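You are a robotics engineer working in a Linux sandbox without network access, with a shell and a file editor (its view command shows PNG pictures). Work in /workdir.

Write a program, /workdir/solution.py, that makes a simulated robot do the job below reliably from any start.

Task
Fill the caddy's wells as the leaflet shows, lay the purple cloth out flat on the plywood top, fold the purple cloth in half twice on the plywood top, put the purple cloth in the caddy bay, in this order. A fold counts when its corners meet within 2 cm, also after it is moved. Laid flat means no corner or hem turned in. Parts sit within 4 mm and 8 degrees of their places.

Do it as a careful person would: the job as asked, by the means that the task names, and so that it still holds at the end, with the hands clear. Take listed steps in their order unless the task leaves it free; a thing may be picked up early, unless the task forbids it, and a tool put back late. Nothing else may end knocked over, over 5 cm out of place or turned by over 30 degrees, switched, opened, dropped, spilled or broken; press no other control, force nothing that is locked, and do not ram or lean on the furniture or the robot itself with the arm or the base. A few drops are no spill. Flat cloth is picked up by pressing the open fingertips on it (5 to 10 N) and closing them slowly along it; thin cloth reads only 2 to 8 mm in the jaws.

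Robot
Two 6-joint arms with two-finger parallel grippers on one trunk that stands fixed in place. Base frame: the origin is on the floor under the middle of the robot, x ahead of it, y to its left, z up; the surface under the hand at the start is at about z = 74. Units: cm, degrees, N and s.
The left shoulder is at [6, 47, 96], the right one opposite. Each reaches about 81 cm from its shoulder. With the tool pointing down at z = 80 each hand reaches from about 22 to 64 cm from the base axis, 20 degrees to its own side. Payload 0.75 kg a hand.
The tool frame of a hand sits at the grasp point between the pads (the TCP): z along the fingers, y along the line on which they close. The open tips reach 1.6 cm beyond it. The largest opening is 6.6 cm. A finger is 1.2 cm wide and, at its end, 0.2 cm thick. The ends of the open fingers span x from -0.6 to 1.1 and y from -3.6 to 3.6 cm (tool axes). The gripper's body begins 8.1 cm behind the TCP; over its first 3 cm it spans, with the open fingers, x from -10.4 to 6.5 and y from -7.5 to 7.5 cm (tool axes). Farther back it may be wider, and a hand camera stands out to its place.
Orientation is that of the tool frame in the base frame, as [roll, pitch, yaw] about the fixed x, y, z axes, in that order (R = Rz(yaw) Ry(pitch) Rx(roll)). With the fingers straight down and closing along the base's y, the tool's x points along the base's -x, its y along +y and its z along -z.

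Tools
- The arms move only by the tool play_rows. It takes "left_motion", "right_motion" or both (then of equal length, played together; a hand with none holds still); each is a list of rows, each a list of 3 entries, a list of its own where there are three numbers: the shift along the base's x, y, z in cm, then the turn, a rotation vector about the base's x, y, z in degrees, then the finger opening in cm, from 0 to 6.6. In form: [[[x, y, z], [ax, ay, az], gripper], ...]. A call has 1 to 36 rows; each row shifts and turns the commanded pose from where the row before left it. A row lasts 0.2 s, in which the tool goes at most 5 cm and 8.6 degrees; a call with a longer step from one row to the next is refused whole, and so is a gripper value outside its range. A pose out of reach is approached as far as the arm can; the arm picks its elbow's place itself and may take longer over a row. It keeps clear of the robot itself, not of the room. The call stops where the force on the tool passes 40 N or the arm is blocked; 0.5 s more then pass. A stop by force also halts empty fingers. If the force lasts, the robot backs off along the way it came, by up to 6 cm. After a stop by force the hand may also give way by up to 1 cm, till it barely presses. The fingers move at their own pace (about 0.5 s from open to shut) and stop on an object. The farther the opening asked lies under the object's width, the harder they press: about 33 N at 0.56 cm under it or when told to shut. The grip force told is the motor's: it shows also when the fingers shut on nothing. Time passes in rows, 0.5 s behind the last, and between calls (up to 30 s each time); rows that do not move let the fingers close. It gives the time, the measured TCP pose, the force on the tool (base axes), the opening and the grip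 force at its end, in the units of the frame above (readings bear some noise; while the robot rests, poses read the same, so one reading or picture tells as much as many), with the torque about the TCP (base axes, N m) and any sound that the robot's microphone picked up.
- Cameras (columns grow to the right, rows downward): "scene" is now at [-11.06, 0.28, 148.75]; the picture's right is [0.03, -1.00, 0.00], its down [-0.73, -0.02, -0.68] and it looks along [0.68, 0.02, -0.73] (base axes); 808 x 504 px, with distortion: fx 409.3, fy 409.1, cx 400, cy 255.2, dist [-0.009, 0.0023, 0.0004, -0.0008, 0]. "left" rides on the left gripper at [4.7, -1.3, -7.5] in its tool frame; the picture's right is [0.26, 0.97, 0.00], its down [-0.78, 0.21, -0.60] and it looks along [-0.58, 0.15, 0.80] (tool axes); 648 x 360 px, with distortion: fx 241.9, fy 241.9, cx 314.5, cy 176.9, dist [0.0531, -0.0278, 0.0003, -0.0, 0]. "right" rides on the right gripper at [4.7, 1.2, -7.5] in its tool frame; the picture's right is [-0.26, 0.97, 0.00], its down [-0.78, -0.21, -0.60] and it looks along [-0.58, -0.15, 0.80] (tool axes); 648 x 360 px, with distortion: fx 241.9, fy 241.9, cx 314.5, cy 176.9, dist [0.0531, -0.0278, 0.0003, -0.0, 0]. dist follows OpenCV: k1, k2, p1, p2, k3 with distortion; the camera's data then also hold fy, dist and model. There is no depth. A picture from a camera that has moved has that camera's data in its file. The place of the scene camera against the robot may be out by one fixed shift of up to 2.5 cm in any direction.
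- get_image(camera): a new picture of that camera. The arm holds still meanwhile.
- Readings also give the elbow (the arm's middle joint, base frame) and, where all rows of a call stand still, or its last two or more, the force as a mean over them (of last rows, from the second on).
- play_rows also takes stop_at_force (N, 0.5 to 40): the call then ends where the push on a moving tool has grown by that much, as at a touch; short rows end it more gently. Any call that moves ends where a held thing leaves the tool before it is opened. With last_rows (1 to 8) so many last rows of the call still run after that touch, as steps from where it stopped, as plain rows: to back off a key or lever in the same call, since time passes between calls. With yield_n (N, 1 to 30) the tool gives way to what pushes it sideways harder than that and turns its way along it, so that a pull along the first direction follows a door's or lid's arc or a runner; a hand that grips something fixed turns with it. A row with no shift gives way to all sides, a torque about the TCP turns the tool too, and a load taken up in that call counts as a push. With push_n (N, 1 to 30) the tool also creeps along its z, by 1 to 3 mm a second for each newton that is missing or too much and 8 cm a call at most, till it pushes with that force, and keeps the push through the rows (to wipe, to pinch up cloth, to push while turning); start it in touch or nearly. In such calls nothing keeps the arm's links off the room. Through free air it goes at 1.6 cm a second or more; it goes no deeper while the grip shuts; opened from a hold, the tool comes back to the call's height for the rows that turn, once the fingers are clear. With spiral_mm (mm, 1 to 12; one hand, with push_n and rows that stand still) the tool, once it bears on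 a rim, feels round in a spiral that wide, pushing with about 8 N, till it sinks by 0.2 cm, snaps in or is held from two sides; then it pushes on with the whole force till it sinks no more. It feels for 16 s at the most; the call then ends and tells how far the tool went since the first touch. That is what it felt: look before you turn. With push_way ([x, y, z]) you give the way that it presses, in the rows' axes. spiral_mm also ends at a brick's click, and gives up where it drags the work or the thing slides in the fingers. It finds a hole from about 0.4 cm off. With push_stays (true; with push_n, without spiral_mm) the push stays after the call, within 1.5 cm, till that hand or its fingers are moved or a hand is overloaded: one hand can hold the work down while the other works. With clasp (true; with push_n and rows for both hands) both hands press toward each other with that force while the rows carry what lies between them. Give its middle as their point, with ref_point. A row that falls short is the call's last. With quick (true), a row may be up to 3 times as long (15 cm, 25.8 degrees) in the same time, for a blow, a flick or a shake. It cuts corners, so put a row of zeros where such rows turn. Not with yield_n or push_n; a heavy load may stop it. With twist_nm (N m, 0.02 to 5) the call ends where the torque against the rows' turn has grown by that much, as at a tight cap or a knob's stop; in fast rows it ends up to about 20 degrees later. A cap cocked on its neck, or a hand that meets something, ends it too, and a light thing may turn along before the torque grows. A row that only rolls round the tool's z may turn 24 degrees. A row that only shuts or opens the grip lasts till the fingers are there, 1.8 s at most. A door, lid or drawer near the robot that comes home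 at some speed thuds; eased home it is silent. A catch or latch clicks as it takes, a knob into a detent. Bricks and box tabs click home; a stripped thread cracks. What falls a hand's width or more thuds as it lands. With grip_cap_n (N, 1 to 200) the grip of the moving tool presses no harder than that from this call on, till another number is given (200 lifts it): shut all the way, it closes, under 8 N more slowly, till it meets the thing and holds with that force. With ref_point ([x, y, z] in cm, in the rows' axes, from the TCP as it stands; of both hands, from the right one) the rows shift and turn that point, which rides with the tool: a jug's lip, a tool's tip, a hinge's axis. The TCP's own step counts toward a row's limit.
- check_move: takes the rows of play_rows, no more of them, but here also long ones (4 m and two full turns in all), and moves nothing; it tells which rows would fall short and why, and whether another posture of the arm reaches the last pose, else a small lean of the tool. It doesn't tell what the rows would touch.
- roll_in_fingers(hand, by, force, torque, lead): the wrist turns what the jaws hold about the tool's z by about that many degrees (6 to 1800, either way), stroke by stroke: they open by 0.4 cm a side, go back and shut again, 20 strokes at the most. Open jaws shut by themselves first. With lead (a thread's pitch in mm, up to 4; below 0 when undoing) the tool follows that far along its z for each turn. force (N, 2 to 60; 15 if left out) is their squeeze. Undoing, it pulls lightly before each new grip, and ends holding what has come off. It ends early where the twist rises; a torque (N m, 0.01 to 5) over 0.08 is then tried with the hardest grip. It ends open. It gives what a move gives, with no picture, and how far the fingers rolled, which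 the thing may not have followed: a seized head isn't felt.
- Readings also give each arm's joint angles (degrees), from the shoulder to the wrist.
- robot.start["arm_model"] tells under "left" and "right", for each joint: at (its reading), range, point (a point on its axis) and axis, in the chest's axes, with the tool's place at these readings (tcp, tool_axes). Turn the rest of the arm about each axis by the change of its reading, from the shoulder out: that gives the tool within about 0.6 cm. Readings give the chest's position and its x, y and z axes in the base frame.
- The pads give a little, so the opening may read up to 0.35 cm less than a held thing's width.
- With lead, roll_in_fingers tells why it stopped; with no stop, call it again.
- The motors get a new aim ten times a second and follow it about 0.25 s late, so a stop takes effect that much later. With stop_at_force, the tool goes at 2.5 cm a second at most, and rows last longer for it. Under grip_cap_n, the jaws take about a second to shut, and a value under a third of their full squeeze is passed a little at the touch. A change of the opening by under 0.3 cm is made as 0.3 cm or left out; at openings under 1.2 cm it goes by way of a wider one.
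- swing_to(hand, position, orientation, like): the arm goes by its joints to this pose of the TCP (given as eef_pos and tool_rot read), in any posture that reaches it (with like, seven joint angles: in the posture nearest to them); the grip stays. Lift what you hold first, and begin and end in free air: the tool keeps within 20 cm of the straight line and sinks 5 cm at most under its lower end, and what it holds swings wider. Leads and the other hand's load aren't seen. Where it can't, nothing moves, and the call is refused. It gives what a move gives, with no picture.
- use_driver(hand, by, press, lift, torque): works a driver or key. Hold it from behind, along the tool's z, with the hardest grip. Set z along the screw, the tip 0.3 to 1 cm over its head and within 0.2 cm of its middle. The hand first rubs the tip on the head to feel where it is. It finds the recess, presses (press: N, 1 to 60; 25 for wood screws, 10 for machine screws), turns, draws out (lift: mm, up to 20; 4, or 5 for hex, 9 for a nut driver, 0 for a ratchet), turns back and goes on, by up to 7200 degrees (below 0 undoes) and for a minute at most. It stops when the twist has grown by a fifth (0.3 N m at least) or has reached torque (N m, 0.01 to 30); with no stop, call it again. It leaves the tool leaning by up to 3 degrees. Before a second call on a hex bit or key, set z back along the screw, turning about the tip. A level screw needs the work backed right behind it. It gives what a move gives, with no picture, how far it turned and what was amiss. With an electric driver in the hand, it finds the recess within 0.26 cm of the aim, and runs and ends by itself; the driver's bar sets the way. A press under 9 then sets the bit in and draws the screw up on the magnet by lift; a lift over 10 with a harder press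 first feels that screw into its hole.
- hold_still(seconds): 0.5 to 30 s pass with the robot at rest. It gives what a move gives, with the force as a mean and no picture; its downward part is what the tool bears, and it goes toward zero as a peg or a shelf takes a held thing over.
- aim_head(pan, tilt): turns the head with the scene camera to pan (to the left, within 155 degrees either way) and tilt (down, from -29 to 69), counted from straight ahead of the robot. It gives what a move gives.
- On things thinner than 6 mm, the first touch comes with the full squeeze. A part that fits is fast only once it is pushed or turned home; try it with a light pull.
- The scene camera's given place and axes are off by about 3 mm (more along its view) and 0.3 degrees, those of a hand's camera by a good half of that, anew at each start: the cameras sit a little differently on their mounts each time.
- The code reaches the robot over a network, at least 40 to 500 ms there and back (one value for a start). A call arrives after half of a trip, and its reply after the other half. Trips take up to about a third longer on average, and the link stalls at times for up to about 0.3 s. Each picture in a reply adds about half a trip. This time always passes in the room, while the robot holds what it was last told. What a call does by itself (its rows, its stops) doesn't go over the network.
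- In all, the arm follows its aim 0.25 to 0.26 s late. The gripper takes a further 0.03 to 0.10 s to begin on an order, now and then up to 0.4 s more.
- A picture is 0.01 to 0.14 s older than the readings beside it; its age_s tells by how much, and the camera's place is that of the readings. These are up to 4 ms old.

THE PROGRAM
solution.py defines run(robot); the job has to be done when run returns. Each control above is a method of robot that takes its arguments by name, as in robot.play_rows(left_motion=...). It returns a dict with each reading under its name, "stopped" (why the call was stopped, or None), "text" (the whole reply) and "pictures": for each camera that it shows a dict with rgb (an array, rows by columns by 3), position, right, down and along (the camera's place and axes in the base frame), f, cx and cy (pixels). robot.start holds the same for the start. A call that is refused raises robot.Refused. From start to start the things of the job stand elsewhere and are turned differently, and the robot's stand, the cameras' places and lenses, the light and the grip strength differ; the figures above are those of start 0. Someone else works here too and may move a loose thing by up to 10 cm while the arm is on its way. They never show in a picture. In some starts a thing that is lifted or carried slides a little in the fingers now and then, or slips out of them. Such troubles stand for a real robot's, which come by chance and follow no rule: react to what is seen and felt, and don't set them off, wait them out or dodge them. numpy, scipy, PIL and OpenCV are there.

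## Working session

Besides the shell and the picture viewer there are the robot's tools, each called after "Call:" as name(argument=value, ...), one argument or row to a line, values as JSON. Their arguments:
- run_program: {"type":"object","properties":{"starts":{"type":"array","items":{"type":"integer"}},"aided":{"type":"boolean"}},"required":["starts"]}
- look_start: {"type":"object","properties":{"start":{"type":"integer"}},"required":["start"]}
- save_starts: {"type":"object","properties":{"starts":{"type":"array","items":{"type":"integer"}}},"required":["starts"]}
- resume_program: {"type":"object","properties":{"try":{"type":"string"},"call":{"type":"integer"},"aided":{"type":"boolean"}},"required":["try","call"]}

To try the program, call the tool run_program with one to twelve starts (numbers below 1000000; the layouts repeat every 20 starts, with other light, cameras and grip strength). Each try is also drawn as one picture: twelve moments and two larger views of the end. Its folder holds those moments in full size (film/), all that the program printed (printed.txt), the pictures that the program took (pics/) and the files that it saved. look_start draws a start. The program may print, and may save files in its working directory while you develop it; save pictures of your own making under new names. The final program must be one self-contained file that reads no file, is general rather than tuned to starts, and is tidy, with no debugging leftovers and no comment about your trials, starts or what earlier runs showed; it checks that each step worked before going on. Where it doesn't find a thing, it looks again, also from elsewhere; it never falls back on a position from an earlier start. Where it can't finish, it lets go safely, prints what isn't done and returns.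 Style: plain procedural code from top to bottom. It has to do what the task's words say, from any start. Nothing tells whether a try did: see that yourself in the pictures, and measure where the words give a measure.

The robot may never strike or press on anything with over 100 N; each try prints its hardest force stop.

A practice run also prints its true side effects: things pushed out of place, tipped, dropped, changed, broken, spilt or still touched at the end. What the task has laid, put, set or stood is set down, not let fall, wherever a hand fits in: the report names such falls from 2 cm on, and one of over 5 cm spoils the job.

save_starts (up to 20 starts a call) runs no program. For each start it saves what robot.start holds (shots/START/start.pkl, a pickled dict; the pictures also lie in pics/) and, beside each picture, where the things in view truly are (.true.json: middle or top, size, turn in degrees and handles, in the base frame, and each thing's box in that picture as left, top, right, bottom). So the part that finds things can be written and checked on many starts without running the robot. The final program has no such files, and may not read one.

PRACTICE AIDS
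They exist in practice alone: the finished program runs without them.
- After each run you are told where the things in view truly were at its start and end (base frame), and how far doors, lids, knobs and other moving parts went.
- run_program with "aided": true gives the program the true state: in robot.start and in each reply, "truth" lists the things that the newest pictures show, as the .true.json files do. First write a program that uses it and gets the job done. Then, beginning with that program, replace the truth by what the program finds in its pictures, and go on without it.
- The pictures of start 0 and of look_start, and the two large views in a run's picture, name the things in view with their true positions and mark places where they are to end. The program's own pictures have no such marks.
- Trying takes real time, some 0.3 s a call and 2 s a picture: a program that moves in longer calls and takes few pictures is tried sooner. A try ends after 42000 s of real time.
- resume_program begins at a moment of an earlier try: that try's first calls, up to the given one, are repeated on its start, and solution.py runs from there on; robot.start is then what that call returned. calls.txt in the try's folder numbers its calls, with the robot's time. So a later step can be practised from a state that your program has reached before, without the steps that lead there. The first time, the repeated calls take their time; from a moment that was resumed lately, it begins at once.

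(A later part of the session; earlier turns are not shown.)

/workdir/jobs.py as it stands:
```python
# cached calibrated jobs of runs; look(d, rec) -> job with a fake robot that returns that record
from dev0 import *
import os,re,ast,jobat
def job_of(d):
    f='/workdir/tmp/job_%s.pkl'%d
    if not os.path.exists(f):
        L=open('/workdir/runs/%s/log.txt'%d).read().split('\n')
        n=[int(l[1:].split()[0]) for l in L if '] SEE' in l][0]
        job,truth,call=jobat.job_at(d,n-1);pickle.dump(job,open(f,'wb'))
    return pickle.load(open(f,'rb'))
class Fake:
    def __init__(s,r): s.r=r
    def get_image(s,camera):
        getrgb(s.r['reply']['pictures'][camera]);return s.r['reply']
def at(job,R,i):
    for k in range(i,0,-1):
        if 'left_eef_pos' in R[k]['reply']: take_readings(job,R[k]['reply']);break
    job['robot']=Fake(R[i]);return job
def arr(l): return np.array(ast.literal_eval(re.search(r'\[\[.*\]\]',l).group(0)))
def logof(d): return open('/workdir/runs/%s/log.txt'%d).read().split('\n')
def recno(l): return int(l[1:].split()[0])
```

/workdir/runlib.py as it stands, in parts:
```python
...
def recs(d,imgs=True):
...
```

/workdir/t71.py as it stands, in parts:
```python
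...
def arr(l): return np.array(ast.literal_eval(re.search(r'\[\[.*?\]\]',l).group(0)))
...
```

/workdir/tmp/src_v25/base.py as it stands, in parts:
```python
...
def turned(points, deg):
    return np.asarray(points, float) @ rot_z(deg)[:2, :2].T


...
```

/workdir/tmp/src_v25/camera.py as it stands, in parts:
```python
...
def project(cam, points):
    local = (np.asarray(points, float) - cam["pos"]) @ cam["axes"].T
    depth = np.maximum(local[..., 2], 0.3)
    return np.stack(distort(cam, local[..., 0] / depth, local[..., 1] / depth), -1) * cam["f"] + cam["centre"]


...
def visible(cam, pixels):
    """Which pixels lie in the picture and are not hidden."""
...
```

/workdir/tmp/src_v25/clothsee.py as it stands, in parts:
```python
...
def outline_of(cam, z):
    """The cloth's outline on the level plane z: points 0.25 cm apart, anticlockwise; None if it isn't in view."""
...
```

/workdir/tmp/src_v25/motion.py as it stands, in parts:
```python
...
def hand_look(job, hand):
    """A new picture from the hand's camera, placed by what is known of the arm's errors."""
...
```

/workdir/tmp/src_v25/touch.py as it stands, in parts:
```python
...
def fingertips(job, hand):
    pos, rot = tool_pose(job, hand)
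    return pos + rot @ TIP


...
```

```bash
cd /workdir && cat > t142.py <<'E'
# fold 2: what makes the lead: right end pushed, left end pushed in at the grip
import re,ast,glob,sys,numpy as np
from t71 import arr
rows=[]
for d in sorted(sum([glob.glob('runs/%s_start*'%r) for r in sys.argv[1:]],[])):
    L=open(d+'/log.txt').read().split('\n')
    k=[i for i,l in enumerate(L) if 'GAPS fold2' in l]
    if not k: continue
    k=k[-1];j=[i for i,l in enumerate(L[:k]) if 'GAPS fold1' in l][-1]
    f=arr(L[j]);o=np.argsort(f[:,1]);r,l_=o[:2],o[2:];S={};T={}
    for l in L[j:k]:
        m=re.search(r'FLAPS (open|shut|laid 2) left tip (\[.*?\]) hold ([\d.]+) (.*) top',l)
        if m:
            T[m[1]]=np.array(ast.literal_eval(m[2]));S[m[1]]=np.array([ast.literal_eval(v) for k_,v in re.findall(r'([A-D])(\[.*?\])',m[4])])
        if '] box (' in l: box=eval(l[l.index('box')+4:l.rindex(')')+1],{'array':np.array,'np':np})
        if '] overhang' in l: yaw=float(l.split()[5])
        if '] easiest' in l: e=l.split()[-2:]
    al=np.array([-np.sin(np.radians(yaw)),np.cos(np.radians(yaw))])
    Y={s:S[s][:,1]+T[s][:2]@al for s in S};c=arr(L[k]);cy=c[:,:2]@al
    lead=cy[r].mean()-cy[l_].mean()
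    R0,R1,R2=(Y[s][r].mean() for s in('open','shut','laid 2'));L0,L1=(Y[s][l_].mean() for s in('open','shut'))
    t0,t1=T['shut'][:2]@al,T['laid 2'][:2]@al
    mid=(t0+t1+.7)/2
    v=[lead,R0-R1,R1-R2,R2-cy[r].mean(),L0-L1,mid-(R0+L0)/2,L1-t0,t1-R2,t1-cy[l_].mean()]
    rows.append(v);print(d[-3:],'lead %5.2f | right pushed: grip %5.2f arc %5.2f release %5.2f | left in %5.2f | mid err %5.2f | beyond %5.2f tip-right %5.2f final beyond %5.2f'%tuple(v),e)
A=np.array(rows);print(A.mean(0).round(2),A.std(0).round(2))
for name,cols in (('right',[1,2]),('right+left',[1,2,4]),('all',[1,2,4,5])):
    X=np.c_[A[:,cols],np.ones(len(A))];w=np.linalg.lstsq(X,A[:,0],rcond=None)[0];print(name,w.round(2),(A[:,0]-X@w).std().round(2))
E
python3 t142.py 070; python3 t142.py 066; grep -h "FLAPS arc" runs/068_start224/log.txt | cut -c1-170 | head -8
```

```text
240 lead  0.41 | right pushed: grip  0.01 arc  0.06 release -0.07 | left in  0.26 | mid err -0.04 | beyond  0.95 tip-right  0.50 final beyond  0.85 ['75,', '10)']
241 lead -0.19 | right pushed: grip -0.01 arc  0.22 release  0.02 | left in  0.39 | mid err  0.02 | beyond  1.10 tip-right  1.05 final beyond  0.88 ['70,', '20)']
242 lead  1.31 | right pushed: grip -0.30 arc -0.05 release -0.02 | left in  0.05 | mid err  0.20 | beyond  1.30 tip-right  0.70 final beyond  1.98 ['55,', '20)']
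244 lead -0.20 | right pushed: grip  0.00 arc  0.60 release  0.03 | left in -0.45 | mid err  0.27 | beyond  1.60 tip-right  1.60 final beyond  1.43 ['65,', '20)']
246 lead  1.10 | right pushed: grip  0.00 arc  0.35 release -0.03 | left in -0.10 | mid err -0.30 | beyond  1.80 tip-right  0.75 final beyond  1.82 ['75,', '0)']
247 lead  0.05 | right pushed: grip -0.05 arc  0.90 release  0.00 | left in  0.20 | mid err  0.10 | beyond  1.00 tip-right  1.55 final beyond  1.60 ['65,', '20)']
248 lead  0.25 | right pushed: grip  0.00 arc  0.30 release  0.02 | left in  0.35 | mid err -0.03 | beyond  1.05 tip-right  0.95 final beyond  1.22 ['65,', '20)']
249 lead -1.36 | right pushed: grip -0.05 arc  0.73 release -0.01 | left in  0.45 | mid err  0.39 | beyond  0.55 tip-right  1.75 final beyond  0.38 ['70,', '20)']
250 lead -0.74 | right pushed: grip -0.00 arc  1.03 release  0.01 | left in -0.25 | mid err  0.34 | beyond  1.25 tip-right  2.00 final beyond  1.27 ['75,', '20)']
251 lead -0.66 | right pushed: grip  0.00 arc  0.10 release  0.05 | left in  0.45 | mid err  0.45 | beyond  0.85 tip-right  1.60 final beyond  1.00 ['70,', '20)']
[-0.   -0.04  0.42 -0.    0.13  0.14  1.15  1.25  1.24] [0.78 0.09 0.35 0.03 0.3  0.22 0.34 0.49 0.46]
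right [-2.8  -0.99  0.3 ] 0.61
right+left [-2.2  -1.4  -1.2   0.67] 0.51
all [-3.93 -0.75 -0.83 -2.36  0.6 ] 0.19
220 lead -0.07 | right pushed: grip -0.01 arc  0.12 release -0.08 | left in  0.09 | mid err  0.10 | beyond  1.35 tip-right  1.05 final beyond  0.90 ['70,', '10)']
222 lead  0.55 | right pushed: grip -0.75 arc  0.20 release  0.06 | left in  0.35 | mid err  0.40 | beyond  0.70 tip-right  0.60 final beyond  1.20 ['55,', '20)']
223 lead  0.85 | right pushed: grip  0.10 arc  0.10 release -0.03 | left in -0.05 | mid err  0.10 | beyond  1.50 tip-right  1.15 final beyond  1.97 ['65,', '20)']
224 lead  0.96 | right pushed: grip -0.10 arc -0.09 release  0.06 | left in -0.25 | mid err  0.07 | beyond  1.65 tip-right  0.65 final beyond  1.67 ['65,', '20)']
226 lead  0.81 | right pushed: grip  0.00 arc  0.10 release  0.05 | left in -0.20 | mid err  0.07 | beyond  1.95 tip-right  1.30 final beyond  2.16 ['75,', '0)']
230 lead -0.50 | right pushed: grip -0.10 arc  0.20 release -0.01 | left in  0.75 | mid err  0.48 | beyond  0.55 tip-right  1.65 final beyond  1.14 ['75,', '20)']
231 lead  0.44 | right pushed: grip -0.15 arc  0.31 release -0.06 | left in -0.35 | mid err  0.37 | beyond  1.40 tip-right  1.25 final beyond  1.63 ['60,', '0)']
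232 lead -0.40 | right pushed: grip  0.05 arc  0.08 release  0.02 | left in  0.95 | mid err  0.17 | beyond  0.60 tip-right  1.30 final beyond  0.91 ['75,', '0)']
233 lead  0.92 | right pushed: grip  0.00 arc  0.04 release -0.01 | left in -0.15 | mid err  0.28 | beyond  1.50 tip-right  1.25 final beyond  2.16 ['75,', '10)']
236 lead  0.43 | right pushed: grip -0.05 arc  0.22 release  0.02 | left in -0.15 | mid err  0.47 | beyond  0.85 tip-right  1.10 final beyond  1.56 ['65,', '20)']
239 lead -0.36 | right pushed: grip -0.10 arc  0.07 release  0.03 | left in  0.35 | mid err  0.32 | beyond  0.65 tip-right  0.90 final beyond  0.57 ['65,', '20)']
[ 0.33 -0.1   0.12  0.    0.12  0.26  1.15  1.11  1.44] [0.54 0.22 0.1  0.04 0.41 0.15 0.47 0.29 0.51]
right [-0.38 -1.57  0.48] 0.51
right+left [-0.63 -1.59 -1.09  0.59] 0.27
all [-0.71 -1.14 -1.06 -0.5   0.65] 0.26
[3 478 8] FLAPS arc low 0 left tip [39.0, 68.6, 76.0] hold 0.24 A[3.8, 2.6, 1.8] B[4.7, -26.4, 0.0] C[5.0, -26.5, 0.5] D[4.1, 1.8, 2.1] top 77.5
[5 480 15] FLAPS arc low 1 left tip [38.8, 65.7, 77.7] hold 0.24 A[4.4, 0.0, 5.4] B[4.8, -23.5, 0.0] C[5.1, -23.6, 0.5] D[4.5, -0.1, 5.0] top 79.5
[7 484 27] FLAPS arc low 2 left tip [38.8, 61.5, 77.8] hold 0.24 A[4.5, -0.5, 5.5] B[4.8, -19.0, 0.0] C[5.2, -19.1, 0.5] D[4.7, -0.7, 4.4] top 79.6
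[9 485 32] FLAPS arc low 3 left tip [38.6, 55.5, 77.5] hold 0.24 A[4.6, -1.1, 4.7] B[4.9, -13.1, 0.0] C[5.3, -13.2, 0.5] D[4.6, -1.3, 2.7] top 78.8
[11 487 38] FLAPS arc low 4 left tip [38.6, 49.6, 76.8] hold 0.24 A[4.6, -1.3, 3.8] B[4.7, -7.3, 0.0] C[5.1, -7.3, 0.5] D[4.7, -1.3, 2.1] top 78.0
[13 489 44] FLAPS arc low 5 left tip [38.3, 45.1, 76.1] hold 0.24 A[4.6, -1.4, 3.1] B[4.8, -2.8, 0.0] C[5.1, -2.7, 0.5] D[4.8, -1.1, 2.2] top 77.3
[15 490 48] FLAPS arc low end left tip [38.3, 42.8, 75.7] hold 0.24 A[4.6, -1.4, 2.6] B[4.8, -0.6, 0.0] C[5.1, -0.6, 0.4] D[4.8, -1.1, 1.9] top 76.9
[17 495 62] FLAPS arc back left tip [38.8, 68.3, 77.3] hold 0.24 A[4.4, 2.0, 3.5] B[5.0, -26.0, 0.0] C[5.3, -26.1, 0.5] D[4.5, 1.1, 3.1] top 78.7
```

```bash
cd /workdir && cat t134.py; python3 t134.py left 070 2>&1 | tail -3
```

```text
# pictures at 'laid 2'
from jobs import *
import glob
ims=[]
for d in sorted(sum([glob.glob('runs/%s_start*'%r) for r in sys.argv[2:]],[])):
    d=d[5:];L=logof(d);R=recs('runs/'+d,False)
    ls=[l for l in L if 'FLAPS laid 2' in l]
    if not ls: continue
    i=recno(ls[-1]);cam=sys.argv[1]
    while cam not in R[i]['reply']['pictures']: i-=1
    p=R[i]['reply']['pictures'][cam];getrgb(p);im=p['rgb']
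    if cam=='scene':
        t=[t for t in R[i]['reply']['truth'] if t['name']=='purple cloth'][0];u=project(camera_of(p),np.array([t['centre']]))[0].astype(int)
        im=cv2.resize(im[max(u[1]-40,0):u[1]+35,max(u[0]-50,0):u[0]+60],(440,300),interpolation=cv2.INTER_CUBIC)
    else: im=cv2.resize(im,(486,270))
    im=np.clip(im*(190/np.percentile(im.mean(2),90)),0,255).astype(np.uint8);cv2.putText(im,d[-3:],(3,12),0,.5,(255,255,0),1);ims.append(im)
grid(ims,4)
```

View /workdir/tmp/a.png

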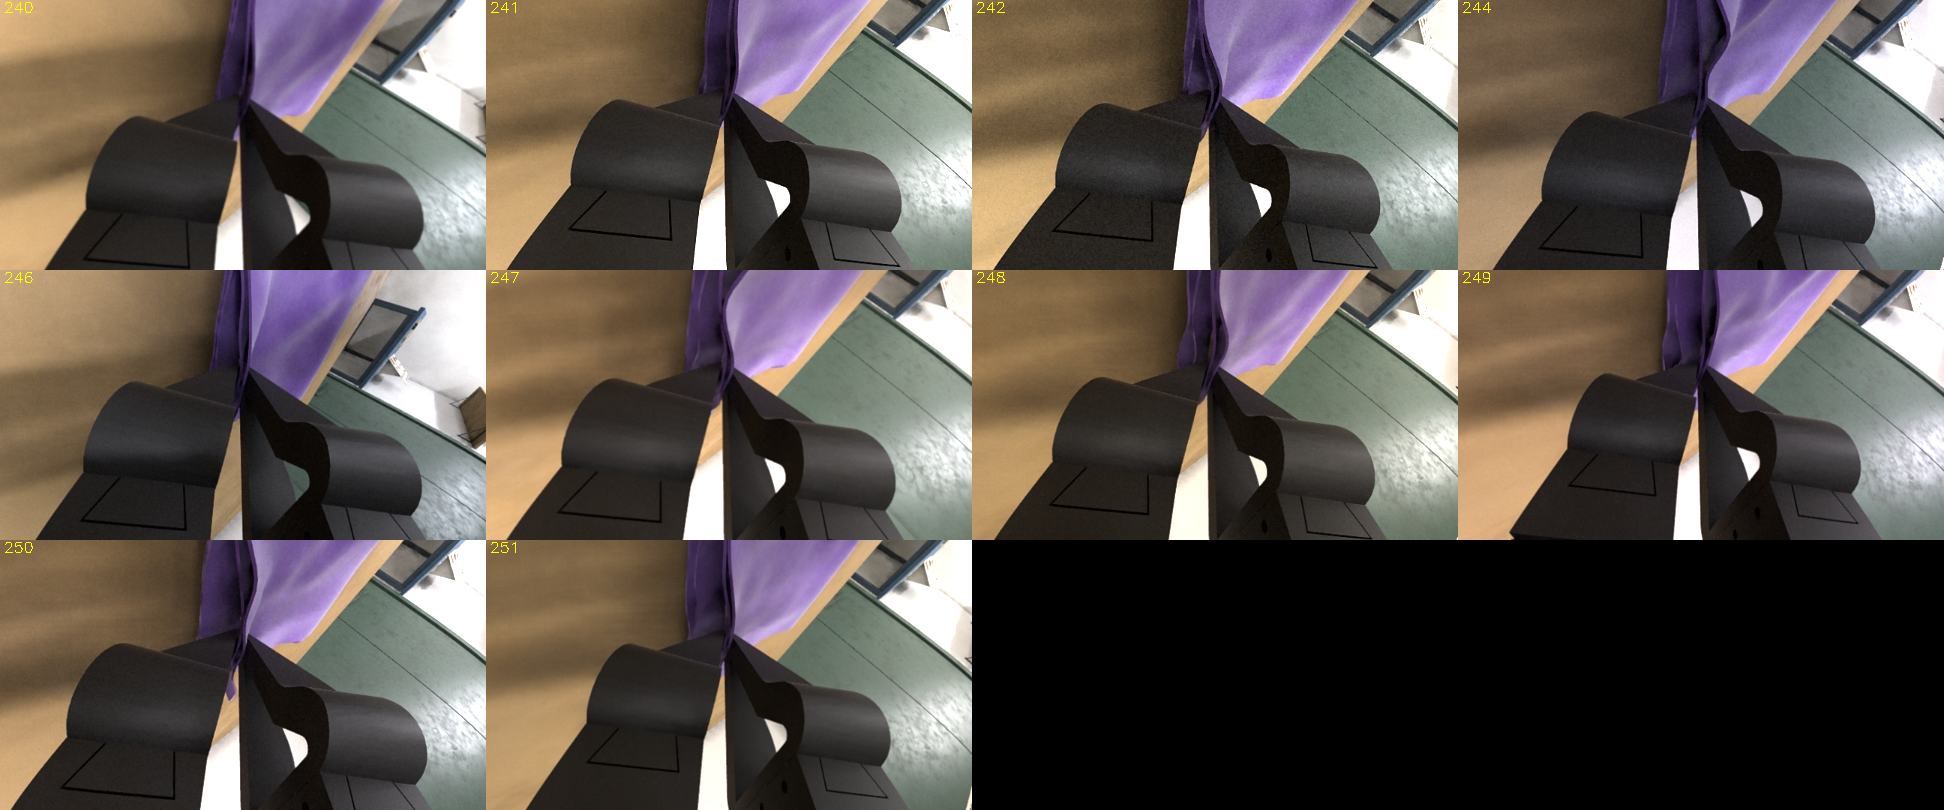

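```bash
cd /workdir && cat > t143.py <<'E'
# fold 2: gap from the fingertips to the lower half's end, by the hand's camera
import re,ast,glob,sys,numpy as np
from jobs import *
from t71 import arr as arr2
def lower_end(job,cam,yaw):
    outline=outline_of(cam,job['table']+0.3)
    cam["hidden"] = cv2.dilate(cam["hidden"], np.ones((7, 7), np.uint8))
    seen = visible(cam, project(cam, np.c_[outline, np.full(len(outline), job["table"] + 0.3)]))
    P=turned(outline[seen]-fingertips(job,'left')[:2],-yaw)
    P=P[(P[:,1]<0.7)&(P[:,1]>-4.5)&(np.abs(P[:,0])<8)]
    return P
rows=[]
for d in sorted(sum([glob.glob('runs/%s_start*'%r) for r in sys.argv[1:]],[])):
    L=open(d+'/log.txt').read().split('\n')
    k=[i for i,l in enumerate(L) if 'GAPS fold2' in l]
    if not k: continue
    k=k[-1];j=[i for i,l in enumerate(L[:k]) if 'GAPS fold1' in l][-1]
    f=arr2(L[j]);o=np.argsort(f[:,1]);r,l_=o[:2],o[2:];S={};T={};blocked=np.nan
    for l in L[j:k]:
        m=re.search(r'FLAPS (open|shut|laid 2) left tip (\[.*?\]) hold ([\d.]+) (.*) top',l)
        if m:
            T[m[1]]=np.array(ast.literal_eval(m[2]));S[m[1]]=np.array([ast.literal_eval(v) for k_,v in re.findall(r'([A-D])(\[.*?\])',m[4])]);hold=float(m[3]);i=recno(l)
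        if '] box (' in l: box=eval(l[l.index('box')+4:l.rindex(')')+1],{'array':np.array,'np':np})
        if '] overhang' in l: yaw=float(l.split()[5]);ov=float(l.split()[4]);seen=float(l.split()[-1])
        if '] easiest' in l: lean=float(l.split()[-2][:-1])
        if '] blocked' in l: blocked=float(l.split()[-1])
    al=np.array([-np.sin(np.radians(yaw)),np.cos(np.radians(yaw))])
    c=arr2(L[k]);cy=c[:,:2]@al;lead=cy[r].mean()-cy[l_].mean()
    t0,t1=T['shut'][:2]@al,T['laid 2'][:2]@al
    edge=box[0][1]+box[2][1]/2-seen
    est=edge+ov-T['shut'][1]
    R=recs(d,False);job=job_of(d[5:])
    for l in L[:k]:
        if '] felt' in l and recno(l)<i: job['left']['errors'][8]-=0.7*np.clip(float(l.split()[-1])-.3,-.5,.5)
    while 'left' not in R[i]['reply']['pictures']: i-=1
    at(job,R,i);cam=hand_look(job,'left');P=lower_end(job,cam,yaw)
    gap=-np.median(P[:,1])
    v=[lead,gap,-S['laid 2'][r,1].mean(),lead+gap,est,seen-ov+est,hold,blocked,lean]
    rows.append(v);print(d[-3:],'lead %5.2f gap seen %5.2f true %5.2f | beyond %5.2f est %5.2f est2 %5.2f hold %.2f blocked %5.2f lean %d'%tuple(v),len(P),P[:,0].min().round(1),P[:,0].max().round(1),P[:,1].std().round(2))
A=np.array(rows);print(A.mean(0).round(2),A.std(0).round(2));pickle.dump(A,open('tmp/t143.pkl','wb'))
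for cols in ([1],[1,4],[1,5],[1,6],[1,4,6],[1,8],[1,4,6,8]):
    X=np.c_[A[:,cols],np.ones(len(A))];w=np.linalg.lstsq(X,A[:,0],rcond=None)[0];print(cols,w.round(2),(A[:,0]-X@w).std().round(2))
E
ls tmp/job_070* 2>/dev/null | wc -l; (for s in 240 241 242 244 246; do python3 -c "
from jobs import *
job_of('070_start$s')"; done) & (for s in 247 248 249 250 251; do python3 -c "
from jobs import *
job_of('070_start$s')"; done); wait
```

```text
1
```

```bash
cd /workdir; ls tmp/job_070*; python3 t143.py 070 066 2>&1 | tail -32
```

```text
tmp/job_070_start240.pkl
tmp/job_070_start241.pkl
tmp/job_070_start242.pkl
tmp/job_070_start244.pkl
tmp/job_070_start245_75.pkl
tmp/job_070_start246.pkl
tmp/job_070_start247.pkl
tmp/job_070_start248.pkl
tmp/job_070_start249.pkl
tmp/job_070_start250.pkl
tmp/job_070_start251.pkl
220 lead -0.07 gap seen  1.34 true  1.05 | beyond  1.27 est -12.39 est2 -12.71 hold 0.21 blocked   nan lean 70 14 -3.7 -0.6 0.03
222 lead  0.55 gap seen  1.21 true  0.60 | beyond  1.76 est -12.99 est2 -12.93 hold 0.23 blocked   nan lean 55 15 -3.7 -0.3 0.07
223 lead  0.85 gap seen  1.32 true  1.15 | beyond  2.17 est -13.43 est2 -13.53 hold 0.24 blocked   nan lean 65 18 -4.1 -0.4 0.59
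224 lead  0.96 gap seen  0.88 true  0.65 | beyond  1.84 est -13.50 est2 -13.64 hold 0.24 blocked   nan lean 65 15 -3.6 -0.2 0.04
226 lead  0.81 gap seen  1.29 true  1.30 | beyond  2.10 est -13.07 est2 -13.25 hold 0.24 blocked   nan lean 75 15 -3.6 -0.2 0.07
230 lead -0.50 gap seen  1.66 true  1.65 | beyond  1.17 est -13.02 est2 -13.13 hold 0.23 blocked   nan lean 75 15 -3.9 -0.5 0.12
231 lead  0.44 gap seen  1.25 true  1.25 | beyond  1.69 est -13.43 est2 -13.57 hold 0.22 blocked   nan lean 60 14 -3.5 -0.3 0.03
232 lead -0.40 gap seen  1.37 true  1.30 | beyond  0.97 est -13.10 est2 -12.84 hold 0.22 blocked   nan lean 75 15 -3.6 -0.2 0.02
233 lead  0.92 gap seen  1.65 true  1.25 | beyond  2.57 est -12.88 est2 -13.26 hold 0.23 blocked   nan lean 75 14 -3.6 -0.5 0.04
236 lead  0.43 gap seen  1.17 true  1.10 | beyond  1.61 est -13.18 est2 -13.32 hold 0.25 blocked   nan lean 65 15 -3.8 -0.4 0.23
239 lead -0.36 gap seen  1.21 true  0.90 | beyond  0.85 est -13.19 est2 -13.24 hold 0.22 blocked   nan lean 65 16 -3.7 -0.0 0.05
240 lead  0.41 gap seen  0.65 true  0.50 | beyond  1.07 est -13.55 est2 -13.22 hold 0.22 blocked  0.14 lean 75 14 -3.7 -0.5 0.02
241 lead -0.19 gap seen  0.95 true  1.05 | beyond  0.75 est -12.96 est2 -12.94 hold 0.21 blocked  0.11 lean 70 15 -3.8 -0.4 0.13
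242 lead  1.31 gap seen  1.22 true  0.70 | beyond  2.53 est -13.72 est2 -13.76 hold 0.25 blocked -0.05 lean 55 15 -3.8 -0.4 0.1
244 lead -0.20 gap seen  1.64 true  1.60 | beyond  1.44 est -13.71 est2 -13.65 hold 0.24 blocked -0.09 lean 65 15 -3.8 -0.3 0.04
246 lead  1.10 gap seen  1.14 true  0.75 | beyond  2.24 est -13.91 est2 -13.95 hold 0.30 blocked  0.01 lean 75 14 -3.7 -0.5 0.04
247 lead  0.05 gap seen  1.67 true  1.55 | beyond  1.72 est -13.78 est2 -13.96 hold 0.28 blocked  0.09 lean 65 15 -3.9 -0.5 0.02
248 lead  0.25 gap seen  0.88 true  0.95 | beyond  1.13 est -13.29 est2 -13.15 hold 0.24 blocked  0.32 lean 65 17 -3.7 0.1 0.12
249 lead -1.36 gap seen  1.68 true  1.75 | beyond  0.33 est -13.23 est2 -13.41 hold 0.22 blocked  0.42 lean 70 15 -4.0 -0.6 0.05
250 lead -0.74 gap seen  2.07 true  2.00 | beyond  1.32 est -13.66 est2 -13.58 hold 0.27 blocked -0.16 lean 75 14 -3.9 -0.7 0.02
251 lead -0.66 gap seen  1.71 true  1.60 | beyond  1.05 est -13.05 est2 -13.29 hold 0.21 blocked  0.02 lean 70 16 -3.9 -0.2 0.1
[  0.17   1.33   1.17   1.5  -13.29 -13.35   0.24    nan  68.1 ] [0.68 0.34 0.4  0.59 0.36 0.34 0.02  nan 6.26]
[1] [-1.05  1.57] 0.59
[1, 4] [-1.05 -0.46 -4.53] 0.56
[1, 5] [-1.21 -0.84 -9.45] 0.52
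[1, 6] [-1.2  13.56 -1.44] 0.5
[1, 4, 6] [-1.25  0.35 17.63  2.37] 0.49
[1, 8] [-0.96 -0.02  2.95] 0.57
[1, 4, 6, 8] [-1.16  0.51 19.33 -0.03  5.7 ] 0.47
```

```bash
cd /workdir && cat t130.py; python3 t130.py 070 066; grep -E "GAPS|FLAPS|easiest|blocked|grip " runs/070_start244/log.txt | tail -16 | cut -c1-220
```

```text
# transport: how far each layer's corner stands out beyond the bottom one's, stage by stage
import re,ast,glob,sys,numpy as np
from t71 import arr
rows=[]
for d in sorted(sum([glob.glob('runs/%s_start*'%r) for r in sys.argv[1:]],[])):
    L=open(d+'/log.txt').read().split('\n')
    k=[i for i,l in enumerate(L) if 'GAPS fold2' in l]
    if not k: continue
    k=k[-1];j=[i for i,l in enumerate(L[:k]) if 'GAPS fold1' in l][-1]
    f=arr(L[j]);o=np.argsort(f[:,1])
    flat=arr([l for l in L[:j] if 'GAPS flat' in l][-1])
    # bottom: right end, far at flat? take the order by z at fold1
    r=sorted(o[:2],key=lambda i:-flat[i,0]);l_=sorted(o[2:],key=lambda i:flat[i,0]);order=r+l_
    out={};c=arr(L[k]);out['table']=-(c[order,1]-c[order[0],1])
    for l in L[k+1:]:
        m=re.search(r'GAPS (turned|shoved|bay|end)',l)
        if m: c=arr(l);out[m[1]]=c[order,1]-c[order[0],1]
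        m=re.search(r'FLAPS (open|shut|hung 3|landed 3|laid 3) left tip (\[.*?\]) hold ([\d.]+) (.*) top',l)
        if m:
            c=np.array([ast.literal_eval(v) for k_,v in re.findall(r'([A-D])(\[.*?\])',m[4])]);c[:,2]+=74.1-ast.literal_eval(m[2])[2]
            out[m[1]]=np.hypot(c[order,1],c[order,2]);out[m[1]+'_']=c[order,1]-c[order[0],1]
        m=re.search(r'easiest .*\((.*)\)',l)
        if m: out['e']=m[1].replace('np.float64','')
    print(d[-3:],' '.join('%s %s'%(s,' '.join('%4.1f'%v for v in out[s][2:])) for s in('table','turned','shoved','open_','shut_','laid 3_','bay') if s in out),'| out of jaws',out['shut'].round(1),out['hung 3'].round(1),out['laid 3'].round(1),out['e'][-7:])
    rows.append([out[s][2:] for s in('table','turned','shoved','open_','shut_','laid 3_','bay')])
print(np.mean(rows,0).round(2).tolist())
220 table -0.2 -0.1 turned -0.3 -0.1 shoved -0.1 -0.1 open_ -0.1 -0.1 shut_ -0.4 -0.2 laid 3_ -1.4 -0.8 bay -0.9 -0.3 | out of jaws [2.1 2.1 1.8 1.9] [2.8 3.4 1.9 2. ] [2.9 2.9 1.9 2.2] , 70, 0
222 table  0.9  0.6 turned  0.7  0.6 shoved  0.6  0.5 open_  0.6  0.5 shut_  0.5  0.6 laid 3_ -0.2 -0.1 bay  0.3  0.2 | out of jaws [1.1 1.7 2.1 1.7] [3.6 4.1 2.1 1.7] [2.4 3.1 2.6 2.3] , 50, 0
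223 table  1.0  1.3 turned  0.8  1.0 shoved  0.9  1.1 open_  0.9  1.1 shut_  0.7  1.2 laid 3_  0.0  0.3 bay -0.6  0.0 | out of jaws [0.8 1.4 1.7 1.9] [1.2 2.4 2.2 2.1] [0.8 3.  3.2 2.6] , 60, 0
224 table  1.0  0.8 turned  0.7  0.9 shoved  0.6  0.8 open_  0.6  0.8 shut_  0.3  0.6 laid 3_ -0.7 -0.6 bay -0.1  0.1 | out of jaws [1.4 1.6 2.1 2.3] [4.1 4.4 2.2 2.1] [2.5 2.9 2.1 2. ] , 60, 0
226 table  0.6  0.9 turned  0.4  0.8 shoved  0.4  0.8 open_  0.4  0.8 shut_  0.3  0.8 laid 3_ -1.2  0.0 bay -0.9  0.2 | out of jaws [1.2 1.2 1.7 2. ] [1.9 2.1 2.  2.5] [2.3 2.7 1.6 2.2]  75, 10
230 table -0.4 -0.5 turned -0.6 -0.6 shoved -0.7 -0.7 open_ -0.7 -0.7 shut_ -0.9 -0.8 laid 3_ -2.4 -1.6 bay -1.6 -1.4 | out of jaws [1.4 1.7 1.3 1. ] [4.  4.2 1.6 1.7] [3.4 3.5 1.7 1.7] , 70, 0
231 table  0.5  0.4 turned  0.3  0.2 shoved  0.3  0.2 open_  0.3  0.2 shut_  0.1  0.3 laid 3_ -0.9 -0.3 bay -1.1 -0.6 | out of jaws [1.3 1.4 1.6 1.6] [2.8 3.2 1.7 1.9] [2.6 2.9 1.9 2.3] , 65, 0
232 table -0.6 -0.3 turned -0.8 -0.4 shoved -0.7 -0.4 open_ -0.7 -0.4 shut_ -0.8 -0.4 laid 3_ -1.1 -0.4 bay -1.5 -0.7 | out of jaws [2.2 2.3 1.4 1.8] [2.5 2.8 1.7 2.4] [3.  3.  1.9 2.6] , 75, 0
233 table  0.9  1.1 turned  0.7  0.9 shoved  0.6  0.9 open_  0.6  0.9 shut_  0.5  0.9 laid 3_ -0.7  0.3 bay -0.4  0.3 | out of jaws [0.5 0.8 1.3 1.4] [2.6 2.7 1.8 2.6] [2.1 2.8 1.8 2.5] , 75, 0
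236 table  0.5  0.6 turned  0.3  0.5 shoved  0.2  0.5 open_  0.2  0.5 shut_  0.1  0.6 laid 3_ -0.9  0.1 bay -0.5  0.0 | out of jaws [1.1 1.3 1.7 1.7] [1.9 2.  1.6 1.9] [2.4 2.4 1.9 2.5] , 60, 0
239 table -0.0 -0.2 turned -0.2 -0.4 shoved  0.0 -0.2 open_  0.0 -0.2 shut_ -0.3 -0.5 laid 3_ -1.0 -0.9 bay -0.6 -0.7 | out of jaws [1.4 1.9 2.2 1.4] [1.8 3.  2.  1.3] [2.1 2.8 2.  1.4] , 60, 0
240 table  0.2  0.6 turned  0.1  0.5 shoved  0.2  0.5 open_  0.2  0.5 shut_ -0.1  0.4 laid 3_ -1.5 -0.1 bay -0.5  0.0 | out of jaws [1.6 1.7 1.7 1.9] [3.7 4.1 2.  1.8] [2.5 3.  1.7 2.4] , 75, 0
241 table -0.2  0.1 turned -0.6 -0.2 shoved -0.4  0.0 open_ -0.4  0.0 shut_ -0.5 -0.2 laid 3_ -1.0 -0.6 bay -0.9 -0.3 | out of jaws [1.6 1.7 1.6 1.8] [2.  1.8 1.5 1.7] [2.1 2.2 1.5 1.7]  70, 10
242 table  1.2  1.3 turned  1.0  1.3 shoved  1.0  1.1 open_  1.0  1.1 shut_  0.5  1.2 laid 3_ -0.8  0.3 bay -0.7  0.0 | out of jaws [1.2 1.3 2.3 2.4] [1.2 0.8 2.7 2.5] [2.5 3.  2.4 2.9] , 50, 0
244 table -0.5  0.1 turned -0.5  0.1 shoved -0.6  0.0 open_ -0.6  0.0 shut_ -0.8  0.0 laid 3_ -1.3 -0.2 bay -1.1 -0.3 | out of jaws [2.4 2.4 2.3 2.5] [2.4 3.4 2.1 2.2] [2.6 3.1 2.1 2.4] , 60, 0
246 table  1.4  1.1 turned  1.3  1.1 shoved  1.2  1.0 open_  1.2  1.0 shut_  1.2  1.1 laid 3_  0.1  0.5 bay  0.1  0.2 | out of jaws [0.6 1.1 1.9 1.7] [1.8 4.4 1.9 1.8] [2.1 2.7 2.1 2.3]  75, 10
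247 table -0.2  0.4 turned -0.4  0.2 shoved -0.4  0.3 open_ -0.4  0.3 shut_ -0.5  0.2 laid 3_ -1.2 -0.3 bay -1.6 -0.7 | out of jaws [1.9 2.1 1.4 2.1] [2.6 2.8 2.1 2.9] [3.2 3.6 2.2 3. ] , 60, 0
248 table  0.1  0.5 turned -0.1  0.4 shoved -0.1  0.4 open_ -0.1  0.3 shut_ -0.3  0.3 laid 3_ -0.9  0.0 bay -0.9 -0.1 | out of jaws [1.9 2.1 2.  2.3] [2.7 3.  2.  2.4] [2.6 3.1 2.  2.6] , 60, 0
249 table -0.9 -1.7 turned -1.0 -0.7 shoved -0.9 -0.6 open_ -0.9 -0.6 shut_ -1.1 -0.6 laid 3_ -1.6 -0.6 bay -1.6 -0.9 | out of jaws [1.7 1.8 1.3 1.1] [2.6 3.5 1.4 2.1] [2.8 2.8 1.6 2.1] , 65, 0
250 table -0.8 -0.9 turned -0.8 -0.7 shoved -0.8 -0.8 open_ -0.8 -0.8 shut_ -1.0 -0.8 laid 3_ -1.8 -0.8 bay -1.2 -0.8 | out of jaws [2.4 2.4 2.3 1.7] [2.8 2.8 2.1 1.8] [2.6 2.7 2.2 1.8] , 70, 0
251 table -0.4 -0.5 turned -0.6 -0.4 shoved -0.4 -0.2 open_ -0.4 -0.2 shut_ -0.5 -0.3 laid 3_ -1.2 -0.4 bay -0.9 -0.7 | out of jaws [1.6 2.1 1.6 1.3] [2.2 2.7 1.6 1.5] [2.7 3.2 2.  2.3] , 65, 0
[[0.2, 0.27], [0.02, 0.24], [0.04, 0.24], [0.04, 0.24], [-0.14, 0.21], [-1.03, -0.3], [-0.82, -0.31]]
[588 1361 2216] FLAPS laid 2 left tip [37.1, 42.6, 75.7] hold 0.24 A[4.6, -0.8, 2.7] B[5.0, -1.5, 1.6] C[5.2, -1.6, 0.8] D[4.9, -1.6, 0.0] top 76.8
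[593 1371 2244] GAPS fold2 [1.0, 0.6, 1.7, 0.3, 1.2, 0.8] [[42.0, 41.4, 75.7], [42.2, 40.8, 74.9], [42.3, 40.9, 74.6], [42.0, 40.9, 74.1]] top 75.7
[593 1371 2245] easiest 3.0 (2.9999851589248707, 0, 0)
[600 1390 2319] GAPS turned [1.0, 0.6, 1.6, 0.2, 1.2, 0.7] [[39.4, 60.0, 75.6], [39.9, 60.2, 74.8], [39.9, 60.3, 74.6], [40.0, 60.0, 74.1]] top 75.6
[607 1408 2388] GAPS turned [0.9, 0.6, 1.5, 0.2, 1.0, 0.8] [[26.8, 65.2, 75.5], [26.6, 65.8, 74.8], [26.6, 65.7, 74.6], [26.9, 65.8, 74.1]] top 75.5
[614 1426 2441] GAPS shoved [1.1, 1.0, 2.2, 0.4, 1.4, 1.4] [[28.4, 71.2, 75.3], [28.3, 71.8, 74.4], [28.3, 71.8, 74.0], [28.6, 71.4, 73.1]] top 75.3
[614 1426 2441] easiest 4.5 (4.5, 60, 0)
[621 1436 2451] FLAPS open left tip [33.7, 68.3, 74.7] hold 6.0 A[-5.3, 3.0, 1.2] B[-5.4, 3.6, 0.3] C[-5.4, 3.6, -0.1] D[-5.1, 3.2, -1.0] top 75.3
[621 1436 2451] blocked -0.39
[624 1445 2489] FLAPS shut left tip [33.7, 69.6, 74.5] hold 0.42 A[-5.1, 1.5, 2.2] B[-5.2, 2.3, 1.3] C[-5.3, 2.3, 1.0] D[-4.8, 2.4, 0.1] top 76.3
[624 1445 2489] grip [-1.8, 5.5] [-1.93, 5.27] 0 0
[629 1456 2561] FLAPS hung 3 left tip [37.8, -13.0, 91.7] hold 0.41 A[-5.1, 0.3, 19.7] B[-5.2, 1.4, 19.3] C[-5.2, 1.6, 19.4] D[-4.0, 3.4, 17.8] top 93.8
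[632 1460 2586] FLAPS landed 3 left tip [37.9, -7.9, 84.6] hold 0.41 A[-5.0, -0.3, 12.7] B[-5.1, 1.5, 12.2] C[-5.1, 1.8, 12.3] D[-3.7, 3.4, 11.2] top 86.9
[635 1464 2615] FLAPS laid 3 left tip [37.9, -1.0, 75.8] hold 0.42 A[-5.1, 1.1, 3.5] B[-5.1, 2.2, 2.7] C[-5.1, 2.4, 2.6] D[-4.3, 3.1, 1.4] top 77.7
[639 1475 2638] GAPS bay [1.1, 0.5, 1.8, 0.4, 1.5, 0.8] [[32.8, 1.3, 76.0], [32.8, 2.1, 75.2], [32.8, 2.4, 75.0], [33.0, 2.3, 74.5]] top 76.0
[641 1482 2642] GAPS end [1.1, 0.5, 1.8, 0.4, 1.5, 0.8] [[32.8, 1.3, 76.0], [32.8, 2.1, 75.2], [32.8, 2.4, 75.0], [33.0, 2.3, 74.5]] top 76.0
```

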